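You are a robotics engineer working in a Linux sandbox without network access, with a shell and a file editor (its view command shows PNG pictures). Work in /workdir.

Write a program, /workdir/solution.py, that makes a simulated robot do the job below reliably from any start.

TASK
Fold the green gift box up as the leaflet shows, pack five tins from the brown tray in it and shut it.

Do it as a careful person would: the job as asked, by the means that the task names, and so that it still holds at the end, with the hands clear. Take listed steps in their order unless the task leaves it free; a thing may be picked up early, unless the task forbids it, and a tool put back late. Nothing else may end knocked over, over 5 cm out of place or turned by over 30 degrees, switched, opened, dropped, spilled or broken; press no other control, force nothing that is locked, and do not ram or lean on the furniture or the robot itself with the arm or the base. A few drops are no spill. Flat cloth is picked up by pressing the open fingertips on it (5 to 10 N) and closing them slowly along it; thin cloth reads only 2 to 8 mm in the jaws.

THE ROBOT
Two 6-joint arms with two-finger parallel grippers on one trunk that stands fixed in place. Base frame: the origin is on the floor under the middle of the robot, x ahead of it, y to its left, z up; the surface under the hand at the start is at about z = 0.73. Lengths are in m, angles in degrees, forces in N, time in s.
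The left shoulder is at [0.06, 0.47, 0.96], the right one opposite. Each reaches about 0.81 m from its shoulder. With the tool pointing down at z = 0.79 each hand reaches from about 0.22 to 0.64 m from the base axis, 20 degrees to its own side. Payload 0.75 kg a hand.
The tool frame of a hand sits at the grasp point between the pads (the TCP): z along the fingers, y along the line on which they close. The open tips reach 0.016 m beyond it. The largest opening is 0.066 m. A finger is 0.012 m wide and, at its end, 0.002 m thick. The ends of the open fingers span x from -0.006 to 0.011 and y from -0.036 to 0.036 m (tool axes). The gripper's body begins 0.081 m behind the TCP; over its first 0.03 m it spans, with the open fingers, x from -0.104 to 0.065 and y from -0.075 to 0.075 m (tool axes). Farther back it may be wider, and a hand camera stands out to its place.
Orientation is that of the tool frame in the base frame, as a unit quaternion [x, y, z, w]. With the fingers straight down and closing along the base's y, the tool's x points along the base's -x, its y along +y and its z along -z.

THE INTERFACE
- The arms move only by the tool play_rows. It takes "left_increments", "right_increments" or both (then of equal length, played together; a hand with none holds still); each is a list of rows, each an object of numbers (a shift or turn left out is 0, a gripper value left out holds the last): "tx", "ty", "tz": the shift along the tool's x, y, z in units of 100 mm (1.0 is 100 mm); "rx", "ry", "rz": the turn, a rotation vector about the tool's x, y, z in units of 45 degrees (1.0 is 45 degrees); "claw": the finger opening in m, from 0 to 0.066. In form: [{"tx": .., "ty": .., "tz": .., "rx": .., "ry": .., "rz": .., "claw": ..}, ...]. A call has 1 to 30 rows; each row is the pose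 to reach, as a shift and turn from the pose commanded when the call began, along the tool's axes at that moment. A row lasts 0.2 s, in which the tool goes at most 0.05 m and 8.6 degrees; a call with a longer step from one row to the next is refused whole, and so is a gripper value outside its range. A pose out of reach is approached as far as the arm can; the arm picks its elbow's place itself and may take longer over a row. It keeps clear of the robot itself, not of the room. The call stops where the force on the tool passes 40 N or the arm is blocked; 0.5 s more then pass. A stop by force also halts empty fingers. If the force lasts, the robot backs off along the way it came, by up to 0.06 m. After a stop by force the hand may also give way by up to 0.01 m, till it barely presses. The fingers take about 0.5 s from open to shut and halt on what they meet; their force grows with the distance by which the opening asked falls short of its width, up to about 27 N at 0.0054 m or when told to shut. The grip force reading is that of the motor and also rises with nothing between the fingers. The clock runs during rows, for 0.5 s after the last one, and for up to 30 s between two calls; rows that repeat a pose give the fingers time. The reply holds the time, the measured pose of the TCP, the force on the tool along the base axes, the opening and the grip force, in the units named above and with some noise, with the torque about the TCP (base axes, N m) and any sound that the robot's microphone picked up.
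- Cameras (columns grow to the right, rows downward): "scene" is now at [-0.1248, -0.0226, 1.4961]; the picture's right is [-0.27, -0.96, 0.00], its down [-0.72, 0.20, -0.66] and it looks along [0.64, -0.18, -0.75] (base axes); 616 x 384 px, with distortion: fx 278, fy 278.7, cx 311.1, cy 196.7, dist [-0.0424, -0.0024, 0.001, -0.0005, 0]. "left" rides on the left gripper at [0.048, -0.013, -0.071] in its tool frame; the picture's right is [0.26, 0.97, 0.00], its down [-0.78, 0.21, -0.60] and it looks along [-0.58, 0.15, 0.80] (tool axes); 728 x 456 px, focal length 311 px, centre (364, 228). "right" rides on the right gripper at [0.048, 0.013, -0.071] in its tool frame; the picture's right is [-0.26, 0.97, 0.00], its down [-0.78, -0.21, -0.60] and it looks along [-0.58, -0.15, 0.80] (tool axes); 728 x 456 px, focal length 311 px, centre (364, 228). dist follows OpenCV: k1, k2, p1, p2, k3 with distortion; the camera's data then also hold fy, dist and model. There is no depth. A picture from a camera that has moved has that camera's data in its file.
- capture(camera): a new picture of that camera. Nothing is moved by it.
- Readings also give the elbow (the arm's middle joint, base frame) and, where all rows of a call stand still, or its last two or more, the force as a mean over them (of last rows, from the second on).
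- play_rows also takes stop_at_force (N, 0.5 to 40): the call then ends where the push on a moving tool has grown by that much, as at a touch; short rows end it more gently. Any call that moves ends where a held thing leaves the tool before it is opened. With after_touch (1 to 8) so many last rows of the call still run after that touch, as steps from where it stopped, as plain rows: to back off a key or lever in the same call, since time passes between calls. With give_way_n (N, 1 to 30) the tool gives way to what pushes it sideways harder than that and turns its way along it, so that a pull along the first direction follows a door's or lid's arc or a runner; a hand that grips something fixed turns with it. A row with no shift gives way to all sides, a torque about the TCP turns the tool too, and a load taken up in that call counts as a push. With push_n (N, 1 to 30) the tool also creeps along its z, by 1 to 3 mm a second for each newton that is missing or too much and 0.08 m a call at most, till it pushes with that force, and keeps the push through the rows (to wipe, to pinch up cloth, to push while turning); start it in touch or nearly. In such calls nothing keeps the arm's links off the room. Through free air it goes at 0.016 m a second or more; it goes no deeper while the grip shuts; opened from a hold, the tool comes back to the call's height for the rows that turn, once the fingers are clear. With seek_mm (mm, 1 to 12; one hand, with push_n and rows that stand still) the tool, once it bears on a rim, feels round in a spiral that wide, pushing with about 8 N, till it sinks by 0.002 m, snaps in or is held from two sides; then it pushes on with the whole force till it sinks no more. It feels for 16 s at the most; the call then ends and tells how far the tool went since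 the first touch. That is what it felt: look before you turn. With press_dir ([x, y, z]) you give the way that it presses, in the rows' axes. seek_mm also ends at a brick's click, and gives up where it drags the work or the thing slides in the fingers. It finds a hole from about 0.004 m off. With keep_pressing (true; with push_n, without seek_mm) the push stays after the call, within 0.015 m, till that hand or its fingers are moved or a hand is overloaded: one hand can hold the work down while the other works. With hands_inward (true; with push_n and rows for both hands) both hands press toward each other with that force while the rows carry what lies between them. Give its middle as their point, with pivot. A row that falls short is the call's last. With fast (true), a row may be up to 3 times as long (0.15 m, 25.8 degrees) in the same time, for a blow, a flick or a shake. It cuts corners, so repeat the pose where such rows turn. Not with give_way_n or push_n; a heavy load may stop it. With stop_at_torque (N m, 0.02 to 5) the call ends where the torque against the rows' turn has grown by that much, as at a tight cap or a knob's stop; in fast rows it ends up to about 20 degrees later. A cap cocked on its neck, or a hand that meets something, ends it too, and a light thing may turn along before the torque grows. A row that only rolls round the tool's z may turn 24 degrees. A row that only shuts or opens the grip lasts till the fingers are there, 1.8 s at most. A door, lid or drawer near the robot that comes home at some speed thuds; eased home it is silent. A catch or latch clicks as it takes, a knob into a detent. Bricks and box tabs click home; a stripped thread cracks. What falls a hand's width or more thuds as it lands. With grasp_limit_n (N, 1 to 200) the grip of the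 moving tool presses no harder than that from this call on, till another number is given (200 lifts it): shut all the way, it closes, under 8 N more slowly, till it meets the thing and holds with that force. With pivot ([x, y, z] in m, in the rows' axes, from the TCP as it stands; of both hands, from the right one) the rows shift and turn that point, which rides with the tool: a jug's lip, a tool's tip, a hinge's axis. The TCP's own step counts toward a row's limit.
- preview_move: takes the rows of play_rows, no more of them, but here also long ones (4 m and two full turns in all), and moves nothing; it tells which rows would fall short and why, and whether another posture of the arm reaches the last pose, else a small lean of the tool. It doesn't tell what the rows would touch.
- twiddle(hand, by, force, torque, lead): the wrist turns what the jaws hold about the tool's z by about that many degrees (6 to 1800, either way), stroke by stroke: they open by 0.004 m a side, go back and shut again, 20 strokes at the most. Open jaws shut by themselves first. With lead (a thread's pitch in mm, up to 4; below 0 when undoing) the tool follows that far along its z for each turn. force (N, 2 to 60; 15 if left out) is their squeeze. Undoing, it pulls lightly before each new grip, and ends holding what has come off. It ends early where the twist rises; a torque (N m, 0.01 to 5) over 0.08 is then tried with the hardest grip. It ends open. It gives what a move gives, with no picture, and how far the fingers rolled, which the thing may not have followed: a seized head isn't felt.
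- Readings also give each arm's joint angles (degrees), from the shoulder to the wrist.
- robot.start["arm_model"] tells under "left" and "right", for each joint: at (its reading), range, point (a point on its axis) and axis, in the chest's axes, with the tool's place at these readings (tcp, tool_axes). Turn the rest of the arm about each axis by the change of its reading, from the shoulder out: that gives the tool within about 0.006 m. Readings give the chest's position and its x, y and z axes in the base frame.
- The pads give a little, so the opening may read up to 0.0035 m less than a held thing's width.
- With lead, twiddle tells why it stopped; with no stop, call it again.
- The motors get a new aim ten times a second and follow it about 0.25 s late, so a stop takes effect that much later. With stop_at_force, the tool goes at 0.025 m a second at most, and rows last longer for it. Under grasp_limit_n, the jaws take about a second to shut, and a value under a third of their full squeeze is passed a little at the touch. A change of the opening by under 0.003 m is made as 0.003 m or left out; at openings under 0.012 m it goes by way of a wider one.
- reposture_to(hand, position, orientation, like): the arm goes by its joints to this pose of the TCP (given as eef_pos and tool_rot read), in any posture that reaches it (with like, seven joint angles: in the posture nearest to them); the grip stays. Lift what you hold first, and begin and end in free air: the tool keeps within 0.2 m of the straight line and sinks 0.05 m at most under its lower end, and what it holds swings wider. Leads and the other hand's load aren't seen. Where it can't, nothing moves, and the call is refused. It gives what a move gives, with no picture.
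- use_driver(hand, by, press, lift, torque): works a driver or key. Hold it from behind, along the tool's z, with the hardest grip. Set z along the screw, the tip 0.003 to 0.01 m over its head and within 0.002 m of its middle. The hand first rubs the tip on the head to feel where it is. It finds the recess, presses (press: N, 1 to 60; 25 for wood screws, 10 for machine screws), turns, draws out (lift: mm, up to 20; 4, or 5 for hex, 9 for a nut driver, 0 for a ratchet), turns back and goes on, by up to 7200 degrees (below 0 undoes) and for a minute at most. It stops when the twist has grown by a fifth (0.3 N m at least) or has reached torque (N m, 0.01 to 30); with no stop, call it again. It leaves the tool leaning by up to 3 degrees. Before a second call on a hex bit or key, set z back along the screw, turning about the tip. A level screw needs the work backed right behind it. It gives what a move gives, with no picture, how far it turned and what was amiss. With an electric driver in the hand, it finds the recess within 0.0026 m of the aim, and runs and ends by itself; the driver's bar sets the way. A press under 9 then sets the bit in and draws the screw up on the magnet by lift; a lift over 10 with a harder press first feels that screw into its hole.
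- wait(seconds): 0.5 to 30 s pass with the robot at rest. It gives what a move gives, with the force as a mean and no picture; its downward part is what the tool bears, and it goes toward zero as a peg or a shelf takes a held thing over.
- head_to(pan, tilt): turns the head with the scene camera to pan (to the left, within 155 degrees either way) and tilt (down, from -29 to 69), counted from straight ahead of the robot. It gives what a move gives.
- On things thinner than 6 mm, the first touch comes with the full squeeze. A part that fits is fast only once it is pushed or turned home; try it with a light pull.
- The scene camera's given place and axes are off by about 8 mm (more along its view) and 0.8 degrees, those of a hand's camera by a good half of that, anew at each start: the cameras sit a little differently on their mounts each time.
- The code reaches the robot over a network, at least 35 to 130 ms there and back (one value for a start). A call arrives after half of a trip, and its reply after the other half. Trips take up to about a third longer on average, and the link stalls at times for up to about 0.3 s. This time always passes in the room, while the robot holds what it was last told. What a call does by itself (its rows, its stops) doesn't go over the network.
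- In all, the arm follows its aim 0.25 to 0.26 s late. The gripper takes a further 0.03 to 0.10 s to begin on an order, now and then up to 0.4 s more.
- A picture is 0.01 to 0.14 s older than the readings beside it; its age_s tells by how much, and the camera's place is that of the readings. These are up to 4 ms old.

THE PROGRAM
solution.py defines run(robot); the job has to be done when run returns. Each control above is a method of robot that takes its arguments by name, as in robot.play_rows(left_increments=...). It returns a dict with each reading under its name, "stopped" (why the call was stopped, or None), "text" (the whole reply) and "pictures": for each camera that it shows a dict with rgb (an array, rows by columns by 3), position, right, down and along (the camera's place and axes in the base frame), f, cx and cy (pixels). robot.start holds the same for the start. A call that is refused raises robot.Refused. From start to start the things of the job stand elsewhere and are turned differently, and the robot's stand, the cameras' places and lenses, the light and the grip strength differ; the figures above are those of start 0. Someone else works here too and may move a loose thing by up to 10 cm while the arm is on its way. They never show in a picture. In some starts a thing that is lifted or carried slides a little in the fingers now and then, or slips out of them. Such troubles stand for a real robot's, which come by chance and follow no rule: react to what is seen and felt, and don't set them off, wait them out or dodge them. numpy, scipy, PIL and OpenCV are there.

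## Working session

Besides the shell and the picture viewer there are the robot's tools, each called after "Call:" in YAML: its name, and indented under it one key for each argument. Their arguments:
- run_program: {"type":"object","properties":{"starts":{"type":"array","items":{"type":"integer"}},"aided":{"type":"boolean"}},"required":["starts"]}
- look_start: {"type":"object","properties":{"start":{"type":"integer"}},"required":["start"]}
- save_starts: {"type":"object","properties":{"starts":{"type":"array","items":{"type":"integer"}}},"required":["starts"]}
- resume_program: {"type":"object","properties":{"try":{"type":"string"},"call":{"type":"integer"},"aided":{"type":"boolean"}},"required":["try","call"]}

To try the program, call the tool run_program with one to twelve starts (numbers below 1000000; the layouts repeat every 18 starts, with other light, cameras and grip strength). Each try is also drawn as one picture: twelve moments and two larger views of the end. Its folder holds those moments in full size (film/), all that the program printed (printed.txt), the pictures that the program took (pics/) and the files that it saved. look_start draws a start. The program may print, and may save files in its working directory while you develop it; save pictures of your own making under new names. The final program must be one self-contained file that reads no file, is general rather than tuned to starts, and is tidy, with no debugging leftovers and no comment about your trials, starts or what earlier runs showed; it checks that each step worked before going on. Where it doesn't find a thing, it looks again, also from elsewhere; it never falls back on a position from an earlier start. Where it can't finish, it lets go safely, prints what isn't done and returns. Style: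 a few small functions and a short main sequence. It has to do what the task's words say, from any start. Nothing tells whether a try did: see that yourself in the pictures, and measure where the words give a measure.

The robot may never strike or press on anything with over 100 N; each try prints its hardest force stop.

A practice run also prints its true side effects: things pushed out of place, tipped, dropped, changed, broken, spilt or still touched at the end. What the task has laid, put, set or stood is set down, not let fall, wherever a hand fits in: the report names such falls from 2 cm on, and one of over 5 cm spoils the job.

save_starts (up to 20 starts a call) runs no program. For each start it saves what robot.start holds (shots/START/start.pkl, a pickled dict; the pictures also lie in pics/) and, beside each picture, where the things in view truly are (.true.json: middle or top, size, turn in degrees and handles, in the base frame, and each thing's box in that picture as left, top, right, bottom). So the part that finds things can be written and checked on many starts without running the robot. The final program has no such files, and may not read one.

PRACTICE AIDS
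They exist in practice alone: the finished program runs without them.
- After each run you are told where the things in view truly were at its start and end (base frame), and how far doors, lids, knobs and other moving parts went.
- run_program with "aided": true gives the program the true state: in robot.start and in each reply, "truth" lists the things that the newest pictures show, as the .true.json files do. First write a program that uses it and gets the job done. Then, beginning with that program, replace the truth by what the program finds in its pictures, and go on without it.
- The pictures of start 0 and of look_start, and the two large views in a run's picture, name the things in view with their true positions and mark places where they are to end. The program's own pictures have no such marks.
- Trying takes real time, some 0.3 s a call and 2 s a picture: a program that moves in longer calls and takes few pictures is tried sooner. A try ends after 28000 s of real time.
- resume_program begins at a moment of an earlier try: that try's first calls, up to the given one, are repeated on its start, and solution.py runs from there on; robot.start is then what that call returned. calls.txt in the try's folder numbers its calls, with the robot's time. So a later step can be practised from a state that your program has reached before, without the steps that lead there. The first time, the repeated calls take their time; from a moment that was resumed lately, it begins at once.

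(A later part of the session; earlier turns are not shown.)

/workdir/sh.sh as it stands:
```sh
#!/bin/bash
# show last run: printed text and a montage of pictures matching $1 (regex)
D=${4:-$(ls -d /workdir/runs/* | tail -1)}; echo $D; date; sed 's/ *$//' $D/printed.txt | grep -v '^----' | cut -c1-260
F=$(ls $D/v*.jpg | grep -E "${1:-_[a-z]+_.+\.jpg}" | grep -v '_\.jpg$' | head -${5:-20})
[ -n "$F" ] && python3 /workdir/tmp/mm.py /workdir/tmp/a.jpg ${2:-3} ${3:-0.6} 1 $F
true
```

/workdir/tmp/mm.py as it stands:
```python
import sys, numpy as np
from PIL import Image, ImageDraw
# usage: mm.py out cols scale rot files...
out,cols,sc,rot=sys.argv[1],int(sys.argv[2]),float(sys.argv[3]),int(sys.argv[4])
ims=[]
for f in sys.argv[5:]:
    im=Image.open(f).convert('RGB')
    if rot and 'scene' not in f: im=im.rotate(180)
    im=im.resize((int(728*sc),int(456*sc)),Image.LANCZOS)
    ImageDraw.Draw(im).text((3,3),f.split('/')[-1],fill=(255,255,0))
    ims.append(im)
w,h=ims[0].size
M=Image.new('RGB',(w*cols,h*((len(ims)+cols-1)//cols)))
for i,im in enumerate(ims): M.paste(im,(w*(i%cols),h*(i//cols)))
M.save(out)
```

Call:
resume_program:
  try: "005_start15"
  call: 61
  aided: true

```text
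start 15: the program ran to its end; ended at 222 s after 56 calls; force stops 0; side effects: tea box is still touched; picture: runs/018_start15/film.png
truly, at the start (base frame, m): green gift box middle [0.392, 0.157, 0.731], turned -4.0 degrees; tin middle [0.371, -0.242, 0.749], turned 58.0 degrees; green gift box inside top [0.392, 0.159, 0.733], turned -4.0 degrees; tin middle [0.374, -0.171, 0.749], turned 83.0 degrees; tin middle [0.435, -0.209, 0.749], turned 33.0 degrees; tin middle [0.311, -0.203, 0.749], turned 108.0 degrees; tin middle [0.432, -0.281, 0.749], turned 8.0 degrees; brown tray middle [0.388, -0.216, 0.737], turned 58.0 degrees; green gift box front wall middle [0.383, 0.041, 0.731], turned to -0.0 degrees (shut 90.0, open 0.0); green gift box wall top middle [0.381, 0.012, 0.731], turned to -0.0 degrees (shut 90.0, open 0.0); green gift box left front ear middle [0.272, 0.048, 0.731], turned to -0.0 degrees (shut 90.0, open 0.0); green gift box inner wall middle [0.379, -0.015, 0.731], turned to 0.0 degrees (shut 90.0, open 0.0); green gift box left side middle [0.28, 0.165, 0.731], turned to 0.0 degrees (shut 90.0, open 0.0); green gift box right front ear middle [0.495, 0.032, 0.731], turned to -0.0 degrees (shut 90.0, open 0.0); green gift box right side middle [0.503, 0.149, 0.731], turned to 0.0 degrees (shut 90.0, open 0.0); green gift box back wall middle [0.4, 0.274, 0.731], turned to -0.0 degrees (shut 90.0, open 0.0)
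truly, at the end (base frame, m): green gift box middle [0.404, 0.153, 0.731], turned -7.0 degrees; tin middle [0.371, -0.242, 0.749], turned 58.0 degrees; green gift box inside top [0.405, 0.154, 0.733], turned -7.0 degrees; tin middle [0.374, -0.171, 0.749], turned 83.0 degrees; tin middle [0.435, -0.209, 0.749], turned 33.0 degrees; tin middle [0.311, -0.203, 0.749], turned 108.0 degrees; tin middle [0.432, -0.281, 0.749], turned 8.0 degrees; green gift box left side middle [0.297, 0.167, 0.744], turned to 29.3 degrees (shut 90.0, open 0.0); green gift box front wall middle [0.389, 0.037, 0.732], turned to 0.0 degrees (shut 90.0, open 0.0); green gift box left back ear middle [0.312, 0.282, 0.744], turned to 0.0 degrees (shut 90.0, open 0.0); green gift box wall top middle [0.385, 0.009, 0.732], turned to -0.0 degrees (shut 90.0, open 0.0); green gift box inner wall middle [0.382, -0.019, 0.732], turned to -0.0 degrees (shut 90.0, open 0.0); green gift box right front ear middle [0.5, 0.022, 0.732], turned to 0.0 degrees (shut 90.0, open 0.0); green gift box right side middle [0.515, 0.138, 0.732], turned to 0.0 degrees (shut 90.0, open 0.0); green gift box left front ear middle [0.282, 0.05, 0.744], turned to 0.0 degrees (shut 90.0, open 0.0); green gift box back wall middle [0.42, 0.268, 0.732], turned to 0.0 degrees (shut 90.0, open 0.0)
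truly, parts that move: green gift box front wall turns from 90 (shut) to 0 (open) degrees: -0 at the start, -0 to -0 on the way, 0 at the end; green gift box wall top turns from 90 (shut) to 0 (open) degrees: -0 at the start, -0 to -0 on the way, -0 at the end; green gift box left front ear turns from 90 (shut) to 0 (open) degrees: -0 at the start, -0 to -0 on the way, 0 at the end; green gift box inner wall turns from 90 (shut) to 0 (open) degrees: 0 at the start, 0 to 0 on the way, -0 at the end; green gift box left side turns from 90 (shut) to 0 (open) degrees: 0 at the start, 0 to 64.1 on the way, 29.3 at the end; green gift box right front ear turns from 90 (shut) to 0 (open) degrees: -0 at the start, -0 to -0 on the way, 0 at the end; green gift box right side turns from 90 (shut) to 0 (open) degrees: 0 at the start, 0 to 0 on the way, 0 at the end; green gift box back wall turns from 90 (shut) to 0 (open) degrees: -0 at the start, -0 to -0 on the way, 0 at the end
 w 66.0 grip 0.1 F [0.8, -1.3, 3.9] T [0.16, 0.12] ang 28.0 [0.404, 0.153, 0.731] 0
  169.3 b140     tips [[31.8, 33.4], [86.9, 3.3]] w 62.8 grip 0.0 F [-15.6, 12.1, 26.3] T [0.02, -0.44] ang 30.2 [0.404, 0.153, 0.731] 0
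  173.0 rel      tips [[-39.2, 14.6], [26.5, 21.3]] w 66.0 grip 0.0 F [1.8, -1.5, 3.3] T [0.21, 0.12] ang 29.2 [0.404, 0.153, 0.731] 0
  176.7 b140     tips [[31.9, 33.5], [87.0, 3.3]] w 62.8 grip 0.1 F [-15.5, 12.3, 26.2] T [0.04, -0.53] ang 29.3 [0.404, 0.153, 0.731] 0
  197.3 held     tips [[31.9, 33.5], [87.0, 3.3]] w 62.8 grip 0.1 F [-9.5, 7.4, 26.4] T [0.14, -0.26] ang 29.3 [0.404, 0.152, 0.731] 0
  201.0 rel      tips [[-39.1, 13.8], [26.6, 20.2]] w 66.0 grip 0.1 F [1.7, -2.1, 4.4] T [0.18, 0.15] ang 29.3 [0.404, 0.152, 0.731] 0
  221.7 later    tips [[-39.1, 13.8], [26.6, 20.2]] w 66.0 grip 0.1 F [1.7, -2.1, 4.4] T [0.18, 0.15] ang 29.3 [0.404, 0.153, 0.731] 0
                                                                                                                                                                                                                                                                                                                                                                                                                                                                                                                                                                                                                                                                                                                                                                                                                                                                                                                                                                                                                                                                                                                                                                                                                                                                                                                                                                                                                                                                                                                                                                                                                                                                .
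```

```bash
cd /workdir && ./sh.sh '_(r1|h60|b1..|later)' 3 0.6
```

```text
/workdir/runs/018_start15
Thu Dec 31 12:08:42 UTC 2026
     right [ 11.  -63.6   6.6] z [ -0.  71. -71.] w 50.0 F [3.0, 2.9, 22.2] grip 0.1 q [-122  -27   98] dq [-0.2 -0.1  0.2  0.  -0.2 -0.3]
67       est [387.4 155.   -3.5]  381
  114.4 sq       tips [[-48.6, 0.7], [10.3, 2.6]] w 59.0 grip 4.6 F [-6.0, 8.5, 20.6] T [-0.19, -0.79] ang 0.2 [0.392, 0.157, 0.731] 0
  116.2 r0       tips [[-46.5, 14.9], [10.4, 2.9]] w 58.2 grip 2.9 F [-11.0, 8.7, 18.4] T [-0.19, -0.86] ang 16.8 [0.392, 0.157, 0.731] 0
  118.3 r1       tips [[-38.1, 31.3], [10.5, 3.5]] w 56.0 grip 3.3 F [-15.3, 11.9, 26.7] T [-0.15, -0.53] ang 37.9 [0.392, 0.157, 0.731] 0
84       est [388.2 153.3  -3.5] near side=0/14(35) 308
  120.9 o1       tips [[-52.9, 7.0], [-4.4, 19.7]] w 50.2 grip 0.0 F [2.6, -5.0, -0.4] T [0.16, 0.05] ang 13.6 [0.392, 0.157, 0.731] 0
  124.1 h60      tips [[-34.2, 28.9], [17.1, 32.8]] w 51.5 grip 4.1 F [-14.0, 11.0, 3.4] T [-0.01, -0.04] ang 45.3 [0.392, 0.157, 0.731] 0
MARK h60 call 87 t 124.1
  126.4 b60      tips [[-35.9, 28.5], [29.9, 33.5]] w 66.0 grip 0.3 F [-15.4, 9.4, 6.0] T [-0.08, 0.15] ang 37.9 [0.394, 0.156, 0.731] 0
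  128.6 rel      tips [[-43.7, 12.2], [22.1, 18.1]] w 66.0 grip 0.0 F [-2.0, -1.4, 5.5] T [0.17, 0.29] ang 17.1 [0.395, 0.156, 0.731] 0
  131.0 b90      tips [[-8.6, 36.6], [57.2, 41.9]] w 66.0 grip 0.1 F [-12.9, 8.6, 4.9] T [-0.07, 0.07] ang 64.1 [0.404, 0.153, 0.731] 0
  133.2 rel      tips [[-38.4, 15.0], [27.2, 21.6]] w 66.0 grip 0.0 F [2.4, -2.0, 3.0] T [0.15, 0.13] ang 30.2 [0.404, 0.153, 0.731] 0
  135.5 b90      tips [[1.0, 39.0], [66.7, 45.3]] w 66.0 grip 0.0 F [-5.5, 7.0, 2.2] T [-0.14, -0.1] ang 30.2 [0.404, 0.153, 0.731] 0
  156.1 held     tips [[1.0, 39.0], [66.7, 45.3]] w 66.0 grip 0.1 F [-2.0, 2.1, 2.0] T [-0.03, -0.03] ang 30.2 [0.404, 0.153, 0.731] 0
  158.3 rel      tips [[-39.0, 14.2], [26.7, 20.6]] w 66.0 grip 0.0 F [1.6, -1.0, 3.8] T [0.16, 0.17] ang 30.2 [0.404, 0.153, 0.731] 0
  162.0 b120     tips [[19.6, 31.9], [83.5, 15.4]] w 66.0 grip 0.1 F [-7.8, 5.9, 2.5] T [-0.01, -0.17] ang 30.2 [0.404, 0.153, 0.731] 0
  165.6 rel      tips [[-38.7, 14.0], [26.9, 20.5]] w 66.0 grip 0.1 F [0.8, -1.3, 3.9] T [0.16, 0.12] ang 28.0 [0.404, 0.153, 0.731] 0
  169.3 b140     tips [[31.8, 33.4], [86.9, 3.3]] w 62.8 grip 0.0 F [-15.6, 12.1, 26.3] T [0.02, -0.44] ang 30.2 [0.404, 0.153, 0.731] 0
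  173.0 rel      tips [[-39.2, 14.6], [26.5, 21.3]] w 66.0 grip 0.0 F [1.8, -1.5, 3.3] T [0.21, 0.12] ang 29.2 [0.404, 0.153, 0.731] 0
  176.7 b140     tips [[31.9, 33.5], [87.0, 3.3]] w 62.8 grip 0.1 F [-15.5, 12.3, 26.2] T [0.04, -0.53] ang 29.3 [0.404, 0.153, 0.731] 0
  197.3 held     tips [[31.9, 33.5], [87.0, 3.3]] w 62.8 grip 0.1 F [-9.5, 7.4, 26.4] T [0.14, -0.26] ang 29.3 [0.404, 0.152, 0.731] 0
  201.0 rel      tips [[-39.1, 13.8], [26.6, 20.2]] w 66.0 grip 0.1 F [1.7, -2.1, 4.4] T [0.18, 0.15] ang 29.3 [0.404, 0.152, 0.731] 0
  221.7 later    tips [[-39.1, 13.8], [26.6, 20.2]] w 66.0 grip 0.1 F [1.7, -2.1, 4.4] T [0.18, 0.15] ang 29.3 [0.404, 0.153, 0.731] 0
                                                                                                                                                                                                                                                                    
```

```bash
cd /workdir && ls -la . src dev && cat src/a_core.py
```

```text
.:
total 84
drwxr-xr-x  9 agent agent  4096 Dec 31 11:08 .
drwxr-xr-x 22 root  root   4096 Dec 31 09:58 ..
drwxr-xr-x  2 agent agent  4096 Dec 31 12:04 dev
-rw-r--r--  1 agent agent   651 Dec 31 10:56 mk.py
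drwxr-xr-x  2 agent agent  4096 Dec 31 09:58 pics
drwxr-xr-x 20 agent agent  4096 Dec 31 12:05 runs
-rwxr-xr-x  1 agent agent   386 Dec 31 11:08 sh.sh
drwxr-xr-x 20 agent agent  4096 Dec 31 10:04 shots
-rw-r--r--  1 agent agent 40834 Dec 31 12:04 solution.py
drwxr-xr-x  2 agent agent  4096 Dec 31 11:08 src
drwxr-xr-x  3 agent agent  4096 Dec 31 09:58 start0
drwxr-xr-x  2 agent agent  4096 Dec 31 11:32 tmp

dev:
total 68
drwxr-xr-x 2 agent agent 4096 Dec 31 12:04 .
drwxr-xr-x 9 agent agent 4096 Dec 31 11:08 ..
-rw-r--r-- 1 agent agent  842 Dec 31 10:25 e1.py
-rw-r--r-- 1 agent agent 1333 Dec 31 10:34 e2.py
-rw-r--r-- 1 agent agent 1347 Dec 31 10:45 e3.py
-rw-r--r-- 1 agent agent 4809 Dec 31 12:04 harness.py
-rw-r--r-- 1 agent agent 1597 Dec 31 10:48 kin.py
-rw-r--r-- 1 agent agent 1789 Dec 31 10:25 lib0.py
-rw-r--r-- 1 agent agent 2930 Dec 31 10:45 pnp.py
-rw-r--r-- 1 agent agent 1254 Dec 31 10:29 util.py
-rw-r--r-- 1 agent agent 1249 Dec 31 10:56 x1.py
-rw-r--r-- 1 agent agent 1474 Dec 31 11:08 x2.py
-rw-r--r-- 1 agent agent 1538 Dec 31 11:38 x3.py
-rw-r--r-- 1 agent agent 1497 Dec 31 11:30 x4.py
-rw-r--r-- 1 agent agent 1482 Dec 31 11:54 x5.py
-rw-r--r-- 1 agent agent 2875 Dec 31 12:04 x6.py

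src:
total 44
drwxr-xr-x 2 agent agent  4096 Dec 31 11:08 .
drwxr-xr-x 9 agent agent  4096 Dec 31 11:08 ..
-rw-r--r-- 1 agent agent 11946 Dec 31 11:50 a_core.py
-rw-r--r-- 1 agent agent  8575 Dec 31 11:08 b_vision.py
-rw-r--r-- 1 agent agent  5276 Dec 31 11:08 b_zbox.py
-rw-r--r-- 1 agent agent  1596 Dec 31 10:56 c_setup.py
"""Folds a mailer box, packs five tins into it and shuts it.

Lengths are in mm and angles in degrees; joint angles alone are in radians. Poses are 4x4 matrices.
A hand's pose is that of the point midway between the ends of its fingers.
"""
import cv2
import numpy as np
from scipy.ndimage import map_coordinates
from scipy.spatial.transform import Rotation

TABLE = 730.0
DEG = np.pi / 180


class Failed(Exception):
    """A step of the job could not be done."""


# ---------------------------------------------------------------- geometry

def shift(x=0.0, y=0.0, z=0.0):
    pose = np.eye(4)
    pose[:3, 3] = x, y, z
    return pose


def turn(x=0.0, y=0.0, z=0.0):
    pose = np.eye(4)
    pose[:3, :3] = cv2.Rodrigues(np.array([x, y, z]) * DEG)[0]
    return pose


def nudge(six):
    return shift(*six[:3]) @ turn(*six[3:])


inv = np.linalg.inv
norm = np.linalg.norm


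def apply(pose, points):
    return np.asarray(points, float) @ pose[:3, :3].T + pose[:3, 3]


def between(a, b):
    """Shift and rotation vector that lead from pose a to pose b, in the outer axes."""
    return np.r_[b[:3, 3] - a[:3, 3], Rotation.from_matrix(b[:3, :3] @ a[:3, :3].T).as_rotvec() / DEG]


def blend(a, b, share):
    step = between(a, b) * share
    pose = turn(*step[3:]) @ a
    pose[:3, 3] = a[:3, 3] + step[:3]
    return pose


def steps(a, b, mm, degrees):
    step = between(a, b)
    return max(1, int(np.ceil(max(norm(step[:3]) / mm, norm(step[3:]) / degrees))))


# ---------------------------------------------------------------- the arms

LINKS = [(0, 0, 0), (59.55, 0, 300), (0, 0, 200), (0, 0, 100), (0, 0, 105), (0, 0, 95)]
AXES = [2, 1, 1, 2, 1, 2]
MASSES = np.array([0, 1.0, 0.32, 0.41, 0.12, 0.75])
LIMITS = np.array([[-175, -104, 2, -175, -105, -175], [175, 70, 178, 175, 126, 175]]) * DEG
STIFFNESS = np.array([43, 265, 227, 50, 50, 10])
FINGER_ENDS = shift(3, 0, 16)
# Spread of an arm's errors: joint zeros, sag per load, link lengths, its stand, its camera's mount.
ARM_SPREAD = np.r_[np.array([1, 0.7, 0.7, 2.5, 2, 3]) * DEG, np.array([0.01, 0.04, 0.08, 0.3, 0.2, 1]) * DEG,
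                   1.5, 1.5, 10, 10, 4, 0.5, 0.5, 1, 5, 5, 8, 0.5, 0.5, 0.5]


def chain(q, stretch=(0, 0)):
    """Hand pose, joint places and joint axes, counted from the shoulder."""
    axes, places, rot, at = [], [], np.eye(3), np.zeros(3)
    for angle, axis, link, extra in zip(q, AXES, LINKS, (0, *stretch, 0, 0, 0)):
        c, s = np.cos(angle), np.sin(angle)
        axes.append(rot[:, axis])
        places.append(at)
        rot = rot @ ([[c, -s, 0], [s, c, 0], [0, 0, 1]] if axis == 2 else [[c, 0, s], [0, 1, 0], [-s, 0, c]])
        at = at + rot @ link + rot[:, 2] * extra
    pose = shift(*at)
    pose[:3, :3] = rot
    return pose @ FINGER_ENDS, np.array(places), np.array(axes)


def jacobian(q):
    pose, places, axes = chain(q)
    return np.vstack([np.cross(axes, pose[:3, 3] - places).T, axes.T / DEG])


def weight_torques(q):
    _, places, axes = chain(q)
    middles = (places + np.vstack([places[1:], places[5]])) / 2
    levers = np.cumsum((middles * MASSES[:, None])[::-1], 0)[::-1] - places * np.cumsum(MASSES[::-1])[::-1, None]
    return 9.81e-3 * (levers[:, 0] * axes[:, 1] - levers[:, 1] * axes[:, 0])


class Arm:
    """One arm, with a model of its errors and of how its soft joints trail their aims."""

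    def __init__(self, name, reading):
        self.name = name
        self.side = 1 if name == "left" else -1
        self.shoulder = shift(60, 470 * self.side, 960)
        self.errors = np.zeros(len(ARM_SPREAD))
        self.read(reading)
        self.goal = self.q
        self.aim = self.nominal(self.q)
        self.claw = self.width
        self.way = np.zeros(6)
        self.mount = shift(44.8, -12.8 * self.side, -86.7) @ turn(z=165.1 * self.side) @ turn(y=36.64) @ turn(z=-90)
        # Lag of each joint, in degrees, per term of lag_terms; refined by a Kalman filter as the arm moves.
        self.lag = np.array([[0, 0, 0.18, 0], [0, -0.06, 0.1, 0.11], [0, 0.03, 0.15, 0.11],
                             [0, 0, 0.25, 0], [0, 0, 0.23, 0], [0, 0, 0.22, 0]])
        self.lag_spread = np.array([np.diag(s) ** 2 for s in (
            [0.1, 0, 0.05, 0], [0.2, 0.06, 0.1, 0.03], [0.2, 0.1, 0.1, 0.04],
            [0.3, 1, 0.06, 0.1], [0.3, 1, 0.06, 0.1], [0.3, 1, 0.06, 0])])

    def read(self, reading):
        """Takes the joints from the reading, refined by the more finely given tool pose."""
        flip = -self.side
        q = np.delete(reading[self.name + "_joint angles"], 2) * DEG * [flip, 1, 1, flip, 1, flip]
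        tool = shift(*np.multiply(reading[self.name + "_eef_pos"], 1000))
        tool[:3, :3] = Rotation.from_quat(reading[self.name + "_tool_rot"]).as_matrix()
        miss = between(self.nominal(q), tool @ FINGER_ENDS)
        self.q = q + np.linalg.lstsq(np.vstack([jacobian(q), np.eye(6) * 2 / DEG]), np.r_[miss, np.zeros(6)])[0]
        self.width = reading[self.name + "_width"] * 1000

    def nominal(self, q):
        return self.shoulder @ chain(q)[0]

    def pose(self, q=None, errors=None):
        """Where the hand truly is."""
        q = self.q if q is None else q
        e = self.errors if errors is None else errors
        return self.shoulder @ nudge(e[14:20]) @ chain(q + e[:6] + e[6:12] * weight_torques(q), e[12:14])[0]

    def camera_mount(self, errors=None):
        e = self.errors if errors is None else errors
        return shift(*e[20:23]) @ self.mount @ turn(*e[23:])

    def solve(self, pose, q=None):
        """Joints that put the hand at the pose, the nearest to q; None where there are none."""
        wanted = pose
        for _ in range(5):
            q = self.solve_nominal(wanted, q)
            wanted = pose @ inv(self.pose(q)) @ self.nominal(q)
        inside = np.all((q > LIMITS[0] + 2 * DEG) & (q < LIMITS[1] - 2 * DEG))
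        return q if inside and norm(between(self.pose(q), pose)) < 1 else None

    def solve_nominal(self, pose, near):
        local = inv(self.shoulder) @ pose @ inv(FINGER_ENDS)
        x, y, z = apply(local, (0, 0, -200))
        upper, crook = np.hypot(59.55, 300), np.arctan2(59.55, 300)
        span = min(norm([x, y, z]), 600)
        q = np.zeros(6)
        q[0] = np.arctan2(y, x)
        q[1] = np.arctan2(np.hypot(x, y), z) - np.arccos((upper**2 + span**2 - 300**2) / (2 * upper * span)) - crook
        q[2] = np.arccos((span**2 - upper**2 - 300**2) / (600 * upper)) + crook
        wrist = chain(q)[0][:3, :3].T @ local[:3, :3]
        q[3:] = np.arctan2(wrist[1, 2], wrist[0, 2]), np.arccos(wrist[2, 2]), np.arctan2(wrist[2, 1], -wrist[2, 0])
        other = np.r_[q[:3], q[3] - np.pi * np.sign(q[3]), -q[4], q[5] - np.pi * np.sign(q[5])]
        return min(q, other, key=lambda joints: abs(joints[3] - (0 if near is None else near[3])))

    @staticmethod
    def lag_terms(q, way, relief=0.0):
        load = weight_torques(q)
        return np.stack([np.ones(6), load, way, way * abs(load + relief)], 1)

    def aims(self, path, press):
        """The poses to command so that the joints come to follow the path, pressing down with so many newtons."""
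        aims = []
        for q in path:
            self.way = np.clip(self.way + (q - self.goal) / (0.05 * DEG), -1, 1)
            relief = press * jacobian(q)[2] / 1000
            lag = (self.lag * self.lag_terms(q, self.way, relief)).sum(1) * DEG
            aims.append(self.nominal(q + lag - relief / STIFFNESS))
            self.goal = q
        return aims

    def learn(self, before):
        """Learns the lag from the joints that have just moved freely."""
        lags = (self.solve_nominal(self.aim, self.q) - self.q) / DEG
        for j, terms in enumerate(self.lag_terms(self.q, self.way)):
            if (self.q[j] - before[j]) * self.way[j] > 0.15 * DEG and abs(lags[j]) < 4:
                self.lag_spread[j][0, 0] += 0.05**2
                gain = self.lag_spread[j] @ terms / (terms @ self.lag_spread[j] @ terms + 0.2**2)
                self.lag[j] += gain * (lags[j] - self.lag[j] @ terms)
                self.lag_spread[j] -= np.outer(gain, terms @ self.lag_spread[j])


class Rig:
    """The robot: both arms and the cameras."""

    def __init__(self, robot):
        self.robot = robot
        self.left, self.right = self.arms = Arm("left", robot.start), Arm("right", robot.start)
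        self.head_errors = np.zeros(6)

    def play(self, arm, path, claws=None, free=True, press=0.0, **options):
        """Leads the arm along a path of joint angles, one a row."""
        rows, last, claw = [], arm.aim, arm.claw
        for aim, wanted in zip(arm.aims(path, press), claws or [claw] * len(path)):
            claw = wanted if abs(wanted - claw) >= 3 else claw
            count = steps(last, aim, 44, 8.3)
            rows += [(blend(last, aim, (i + 1) / count), claw) for i in range(count)]
            last = aim
        before = arm.q
        for first in range(0, len(rows), 30):
            part = rows[first:first + 30]
            moves = [between(np.eye(4), FINGER_ENDS @ inv(arm.aim) @ aim @ inv(FINGER_ENDS)) for aim, _ in part]
            increments = [dict(zip(("tx", "ty", "tz", "rx", "ry", "rz"), np.r_[move[:3] / 100, move[3:] / 45].tolist()))
                          for move in moves]
            for row, (_, claw) in zip(increments, part):
                if claw != arm.claw:
                    row["claw"], arm.claw = min(float(claw) / 1000, 0.066), claw
            self.reply = self.robot.play_rows(**{arm.name + "_increments": increments}, **options)
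            arm.aim = part[-1][0]
            for each in self.arms:
                each.read(self.reply)
            if self.reply["stopped"]:
                arm.goal, arm.aim = arm.q, arm.nominal(arm.q)
                raise Failed(f"the {arm.name} arm was stopped: {self.reply['stopped']}")
        if free and not press:
            arm.learn(before)

    def move(self, arm, *poses, claw=None, pace=8, free=True, **options):
        """Moves the hand straight from pose to pose, pace mm a row. A pose may be a pair with an opening."""
        path, claws, q, last = [], [], arm.goal, arm.pose(arm.goal)
        opening = arm.claw if claw is None else claw
        for pose in poses:
            pose, wanted = pose if isinstance(pose, tuple) else (pose, opening)
            count = steps(last, pose, pace, min(pace * 0.75, 6))
            for share in np.arange(1, count + 1) / count:
                q = arm.solve(blend(last, pose, share), q)
                if q is None:
                    raise Failed(f"the {arm.name} hand cannot reach {pose[:3, 3].round()}")
                path.append(q)
                claws.append(opening + (wanted - opening) * share)
            last, opening = pose, wanted
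        self.play(arm, path, claws, free, **options)

    def swing(self, arm, pose, claw=None):
        """Moves the hand through free air, by its joints."""
        goal = arm.solve(pose)
        if goal is None:
            raise Failed(f"the {arm.name} hand cannot reach {pose[:3, 3].round()}")
        count = max(steps(arm.pose(), pose, 35, 7), int(abs(goal - arm.q).max() / DEG / 7))
        path = list(np.linspace(arm.q, goal, count + 1)[1:]) + [goal]
        self.play(arm, path, [arm.claw if claw is None else claw] * len(path))

    def settle(self, arm, pose, within=0.9, tries=6):
        """Corrects the hand until it rests at the pose."""
        for _ in range(tries):
            if norm(between(arm.pose(), pose)[:3]) < within:
                return
            arm.goal = arm.q
            self.play(arm, [arm.solve(pose, arm.q)] * 2)

    def look(self, arm=None):
        """A picture from that arm's camera, or else from the head's."""
        name = arm.name if arm else "scene"
        view = View(self.robot.capture(camera=name)["pictures"][name])
        view.pose = arm.pose() @ arm.camera_mount() if arm else view.pose @ nudge(self.head_errors)
        return view
```

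```bash
cd /workdir && cat src/b_vision.py src/b_zbox.py src/c_setup.py
```

```text
# ---------------------------------------------------------------- pictures

class View:
    """A picture with its camera."""

    def __init__(self, picture):
        self.rgb = cv2.GaussianBlur(np.asarray(picture["rgb"], np.float32), (0, 0), 0.8)
        self.pose = shift(*np.multiply(picture["position"], 1000))
        self.pose[:3, :3] = Rotation.from_matrix(np.c_[picture["right"], picture["down"], picture["along"]]).as_matrix()
        self.focal = np.array([picture["f"], picture.get("fy", picture["f"])])
        self.centre = np.array([picture["cx"], picture["cy"]]) - 0.5
        self.dist = np.array(picture.get("dist", np.zeros(5)), float)
        r, g, b = self.rgb.transpose(2, 0, 1)
        self.green = np.clip(np.minimum((g - r) / (g + r + 12) / 0.2, (g - b) / (g + b + 12) / 0.04 + 0.3), 0, 1)

    def project(self, points, pose=None):
        local = apply(inv(self.pose if pose is None else pose), points)
        flat = np.clip(local[..., :2] / np.maximum(local[..., 2:], 1), -1.5, 1.5)
        square = (flat**2).sum(-1, keepdims=True)
        k1, k2, p1, p2, k3 = self.dist
        radial = 1 + square * (k1 + square * (k2 + square * k3)) + 2 * (flat @ [p2, p1])[..., None]
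        return (flat * radial + square * [p2, p1]) * self.focal + self.centre

    def sample(self, image, pixels):
        return map_coordinates(image, [pixels[..., 1], pixels[..., 0]], order=1, cval=np.nan)

    def from_above(self, image, xs, ys, z):
        """The image as a map of the level plane at height z; rows go with x and columns with y."""
        pixels = self.project(np.stack(np.meshgrid(xs, ys, [z], indexing="ij"), -1)[:, :, 0]).astype(np.float32)
        return cv2.remap(image.astype(np.float32), pixels[..., 0], pixels[..., 1], cv2.INTER_LINEAR)

    def find_edges(self, points, along, reach, pose=None, dark=False):
        """Looks across the given edges for the border of the green card, or of a dark finger.

        The card lies to the right of the way along. Gives which were found, their pixels and their normals.
        """
        pixels = self.project(points, pose)
        normals = (self.project(points + along * 0.1, pose) - pixels)[:, ::-1] * [-1, 1]
        normals /= norm(normals, axis=1, keepdims=True) + 1e-12
        offsets = np.arange(-reach - 3, reach + 3.1, 0.5)
        lines = pixels[:, None] + normals[:, None] * offsets[:, None]
        r, g, green = (self.sample(image, lines) for image in (self.rgb[..., 0], self.rgb[..., 1], self.green))
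        if dark:
            rise, fits = np.gradient(g, axis=1), g[:, 10:] > 1.3 * g[:, :-10]
        else:
            rise = np.gradient(r - g, axis=1)
            fits = (green[:, :-10] > 0.6) & (green[:, 10:] < 0.35) & (r[:, 10:] > 1.2 * r[:, :-10])
        rise = np.nan_to_num(rise).clip(0)
        score = rise[:, 5:-5] * fits * np.exp(-0.5 * (offsets[5:-5] / reach) ** 2)
        weights = rise**2 * (abs(offsets - offsets[5:-5][score.argmax(1), None]) < 2.6) + 1e-12
        offset = weights @ offsets / weights.sum(1) + 0.2
        return score.max(1) > 0.5, pixels + normals * offset[:, None], normals


def fit(model, guess, spread, reaches, start=None):
    """Adjusts parameters until the model's edges lie on those in the pictures.

    model(parameters) lists (view, camera pose, edge points, edge directions, dark).
    Gives the parameters and, for each entry of that list, which points were found close by.
    """
    guess, spread = np.asarray(guess, float), np.asarray(spread, float)
    x = np.zeros(len(guess)) if start is None else (start - guess) / spread

    def misses(x):
        return [((view.project(points, pose) - pixels) * normals).sum(1)
                for (view, pose, points, _, _), (_, pixels, normals) in zip(model(guess + x * spread), found)]

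    for reach in reaches:
        found = [view.find_edges(points, along() if callable(along) else along, reach, pose, dark)
                 for view, pose, points, along, dark in model(guess + x * spread)]
        seen = np.concatenate([each[0] for each in found])
        miss = np.concatenate(misses(x))[seen]
        slopes = np.array([(np.concatenate(misses(x + 1e-3 * e))[seen] - miss) / 1e-3 for e in np.eye(len(x))])
        step = np.zeros(len(x))
        for scale in reach * np.array([1, 0.5, 0.3, 0.2, 0.2, 0.2]):
            weighted = slopes / (1 + ((miss + step @ slopes) / scale) ** 2) / max(1, reach / 4) ** 2
            step = -np.linalg.solve(weighted @ slopes.T + np.eye(len(x)), weighted @ miss + x)
        x = x + step
    return guess + x * spread, [each[0] & (abs(miss) < 1.2) for each, miss in zip(found, misses(x))]


def edge_points(corners, gap=4.0, closed=True):
    """Points along the longer sides of a polygon, with the sides' directions."""
    corners = np.asarray(corners, float)
    points, along = [np.zeros((0, 3))], [np.zeros((0, 3))]
    for a, b in list(zip(corners, np.roll(corners, -1, 0)))[:None if closed else -1]:
        length = norm(b - a)
        if length > 9:
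            points.append(a + np.linspace(2.5, length - 2.5, int(length / gap))[:, None] * (b - a) / length)
            along.append(np.tile((b - a) / length, (len(points[-1]), 1)))
    return np.vstack(points), np.vstack(along)


def join(parts):
    return tuple(np.vstack(each) for each in zip(*parts))


def mirrored(half):
    return half + [(-u, v) for u, v in half[::-1]]


# The flat blank, from the middle of its bottom: u across it, v towards the lid.
CARD = 3.0
OUTLINE = mirrored([(30, -196), (31, -199), (64, -199), (65, -196), (80.4, -196), (83.3, -148.5), (89, -148),
                    (124, -148), (134, -128), (134, -89), (136, -89), (136, 89), (134, 89), (134, 125), (124, 145),
                    (90, 145), (82.9, 146.3), (99.1, 154.8), (112.4, 171.9), (123.5, 193.2), (123.5, 290.8),
                    (82.8, 306.7), (82.3, 314), (76.8, 314), (65.2, 355.2)])
SLOTS = [[(u, -83), (u + 36, -83), (u + 36, -87.3), (u, -87.3)] for u in (30, -66)]
BLANK_EDGES = join(edge_points([(u, v, CARD) for u, v in polygon]) for polygon in (OUTLINE, *SLOTS))
FINGER = np.array([(-19.4, 36.9, -40), (-5, 32.85, 0), (5, 32.85, 0), (5, 35, 0), (11, 48.1, -30)])
FINGER_EDGES = join(edge_points(corners, 1.5, closed=False) for corners in (FINGER[::-1], FINGER * [1, -1, 1]))


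def on_table(x, y, yaw):
    return shift(x, y, TABLE) @ turn(z=yaw)


def search_blank(view):
    """Rough x, y and yaw of the flat blank, and the share of it that shows."""
    cell = 5.0
    xs, ys = np.arange(-250, 1050, cell), np.arange(-800, 1000, cell)
    light = np.clip((view.rgb[..., 0] - 70) / 30, 0, 1)
    chart = view.from_above(view.green - (1 - view.green) * light, xs, ys, TABLE + CARD)
    best = (0, None)
    for yaw in range(-180, 180, 3):
        corners = apply(turn(z=yaw), [(u, v, 0) for u, v in OUTLINE])[:, 1::-1] / cell + 80
        shape = cv2.fillPoly(np.zeros((161, 161), np.float32), [corners.round().astype(np.int32)], 1)
        scores = cv2.matchTemplate(chart, 2 * shape - cv2.dilate(shape, np.ones((9, 9))), cv2.TM_CCORR) / shape.sum()
        i, j = np.unravel_index(scores.argmax(), scores.shape)
        best = max(best, (scores[i, j], (xs[i + 80], ys[j + 80], yaw)), key=lambda each: each[0])
    return best[::-1]


def find_blank(rig):
    """Finds the blank with the head's camera, and that camera's errors by it."""
    view = rig.look()
    place, share = search_blank(view)
    if share < 0.5:
        return None

    def model(x):
        return [(view, inv(on_table(*x[:3])) @ view.pose @ nudge(x[3:]), *BLANK_EDGES, False)]

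    x, _ = fit(model, np.r_[place, np.zeros(6)], [50, 50, 20, 4, 4, 8, 0.5, 0.5, 0.5], (10, 6, 4, 3, 3))
    rig.head_errors += x[3:]
    return x[:3]


def calibrate(arm, shots, place):
    """Fits the arm's errors to its pictures of the blank and of its own open fingers."""
    fingers = View({**shots[0][2], "rgb": np.mean([view.rgb for _, view, _ in shots], 0)})

    def tips(x):
        return [(fingers, arm.camera_mount(np.r_[np.zeros(20), x]), *FINGER_EDGES, True)]

    def model(errors):
        mount = arm.camera_mount(errors)
        return tips(errors[20:]) + [(view, inv(on_table(*place)) @ arm.pose(q, errors) @ mount, *BLANK_EDGES, False)
                                    for q, view, _ in shots]

    mount, _ = fit(tips, np.zeros(6), ARM_SPREAD[20:], (70, 70, 50, 30, 20, 10, 5))
    arm.errors, found = fit(model, np.zeros(len(ARM_SPREAD)), ARM_SPREAD, (60, 50, 35, 20, 12, 6, 4, 3),
                            np.r_[np.zeros(20), mount])
    return [int(each.sum()) for each in found]


# ---------------------------------------------------------------- the box

def panels():
    """Each panel of the blank: its parent and its corners, anticlockwise; the first two lie on its crease."""
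    table = {
        "bottom": (None, [(86.5, 91.5), (-86.5, 91.5), (-86.5, -91.5), (86.5, -91.5)]),
        "front": ("bottom", [(88, -91.5), (-88, -91.5), (-88, -141.5), (88, -141.5)]),
        "rim": ("front", [(83.5, -141.5), (-83.5, -141.5), (-83.5, -148.5), (83.5, -148.5)]),
        "lining": ("rim", [(83.3, -148.5), (-83.3, -148.5), (-80.4, -196), (80.4, -196)]),
        "back": ("bottom", [(-86.5, 91.5), (86.5, 91.5), (86.5, 141.5), (-86.5, 141.5)]),
        "lid": ("back", [(-82.3, 141.5), (82.3, 141.5), (82.3, 314), (-82.3, 314)]),
        "flap": ("lid", [(-76.8, 314), (76.8, 314), (65.2, 355.2), (-65.2, 355.2)])}
    for name, parent, corners in (
            ("side", "bottom", [(86.5, 89), (86.5, -89), (136, -89), (136, 89)]),
            ("front ear", "{} side", [(134, -88.2), (89, -88.2), (89, -148), (124, -148), (134, -128)]),
            ("back ear", "{} side", [(90, 88.2), (134, 88.2), (134, 125), (124, 145), (90, 145)]),
            ("wing", "lid", [(82.3, 306.9), (82.3, 146), (99.1, 154.8), (112.4, 171.9), (123.5, 193.2),
                             (123.5, 290.8)])):
        table["far " + name] = parent.format("far"), corners
        table["near " + name] = parent.format("near"), [(-u, v) for u, v in corners[1::-1] + corners[:1:-1]]
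    return {name: (parent, np.array([(u, v, CARD / 2) for u, v in corners]))
            for name, (parent, corners) in table.items()}


PANELS = panels()


def cut_edges(name):
    corners = PANELS[name][1]
    if name == "bottom":
        return join(edge_points([(u, v, CARD / 2) for u, v in slot], 2) for slot in SLOTS)
    return edge_points(np.roll(corners, -1, 0), 3, closed=False)


CUT_EDGES = {name: cut_edges(name) for name in PANELS}


class Box:
    """Where the box lies and how far each of its creases is folded."""

    def __init__(self, place):
        self.state = {**dict(zip(("x", "y", "yaw"), place)), **{name: 0.0 for name in PANELS}}

    def pose(self):
        return self.frames()["bottom"]

    def frames(self, changes=()):
        """For each panel, what takes its points from the flat blank to where they are now."""
        state = {**self.state, **dict(changes)}
        frames = {"bottom": on_table(state["x"], state["y"], state["yaw"])}
        for name, (parent, (a, b, *_)) in list(PANELS.items())[1:]:
            frames[name] = frames[parent] @ shift(*a) @ turn(*(b - a) / norm(b - a) * state[name]) @ shift(*-a)
        return frames

    def edges(self, view, frames):
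        """The rims of the panels' faces towards the camera, as an entry of a model to fit."""
        eye = view.pose[:3, 3]
        facing = {name: np.tanh((apply(inv(frame), eye)[2] - CARD / 2) / 3) for name, frame in frames.items()}
        points = np.vstack([apply(frames[name], CUT_EDGES[name][0] + [0, 0, facing[name] * CARD / 2])
                            for name in PANELS])

        def directions():
            along = np.vstack([CUT_EDGES[name][1] @ frames[name][:3, :3].T * facing[name] for name in PANELS])
            for name, (_, corners) in PANELS.items():
                start, ends = apply(inv(frames[name]), eye), apply(inv(frames[name]), points)
                share = (CARD / 2 - start[2]) / (ends[:, 2] - start[2] + 1e-9)
                hits = start + share[:, None] * (ends - start)
                inside = np.cross(np.roll(corners, -1, 0) - corners, hits[:, None] - corners)[..., 2].min(1) > 0
                along[inside & (share > 0) & (share < 1)] = 0
            return along

        return view, view.pose, points, directions, False

    def measure(self, views, loose=(), slid=4.0):
        """Updates the state from pictures. The creases named loose may be anywhere within the range given.

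        Gives how many edge points were found on each panel.
        """
        owners = np.concatenate([[name] * len(CUT_EDGES[name][0]) for name in PANELS])

        def refine(spreads, reaches):
            def model(x):
                frames = self.frames(zip(spreads, x))
                return [self.edges(view, frames) for view in views]

            x, found = fit(model, [self.state[name] for name in spreads], list(spreads.values()), reaches)
            self.state.update(zip(spreads, x))
            return found

        def support(name, angle):
            frames = self.frames({name: angle})
            return sum(view.find_edges(points, along(), 1.5)[0].sum()
                       for view, _, points, along, _ in (self.edges(view, frames) for view in views))

        place = {"x": slid, "y": slid, "yaw": slid / 2}
        refine(place, (5 * slid, 3 * slid, 6, 4))
        for name, (low, high) in dict(loose).items():
            angles = np.arange(low, high + 1, 2.0)
            self.state[name] = max(angles, key=lambda angle: support(name, angle) - abs(angle - self.state[name]) / 20)
        folded = {name: 1.5 for name in PANELS if self.state[name] or name in loose}
        found = refine({**place, **folded}, (6, 4, 3))
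        return {name: int(sum(each[owners == name].sum() for each in found)) for name in PANELS}


# ---------------------------------------------------------------- getting ready

def hand(x, y, z, yaw, lean_x=0.0, lean_y=0.0):
    """A hand that points down, its camera facing yaw, its wrist leaning so many degrees towards +x and +y."""
    return shift(x, y, z) @ turn(-lean_y, lean_x) @ turn(z=yaw) @ turn(y=180)


def park(rig, arm):
    rig.swing(arm, hand(330, 560 * arm.side, 1020, -30 * arm.side))


def learn_arm(rig, arm, place):
    """Looks at the blank from several postures and learns the arm's errors from that."""
    shots = []
    for v, yaw, lean_x, lean_y, height in ((60, 10, 0, 5, 250), (0, 60, -20, 30, 150), (120, 110, 15, 20, 200),
                                           (-60, 150, 20, 35, 170), (-90, 90, 0, 45, 130), (-40, 40, 20, 10, 140),
                                           (200, -10, -15, -15, 170), (220, -60, 0, -5, 220), (0, -20, 0, 30, 190)):
        for extra in range(0, 50, 5):
            target = apply(on_table(*place), (0, v if arm.side > 0 else v / 3 - 80, 0))
            pose = hand(*target, -yaw * arm.side, lean_x, (lean_y + extra) * arm.side)
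            pose = pose @ shift(z=height / pose[2, 2])
            pose[0, 3] = np.clip(pose[0, 3], 290, 400)
            if arm.solve(shift(10, -10 * arm.side) @ pose) is not None:
                rig.swing(arm, pose, claw=66)
                arm.read(rig.robot.wait(seconds=0.5))
                picture = rig.robot.capture(camera=arm.name)["pictures"][arm.name]
                shots.append((arm.q, View(picture), picture))
                break
    return calibrate(arm, shots, place)
```

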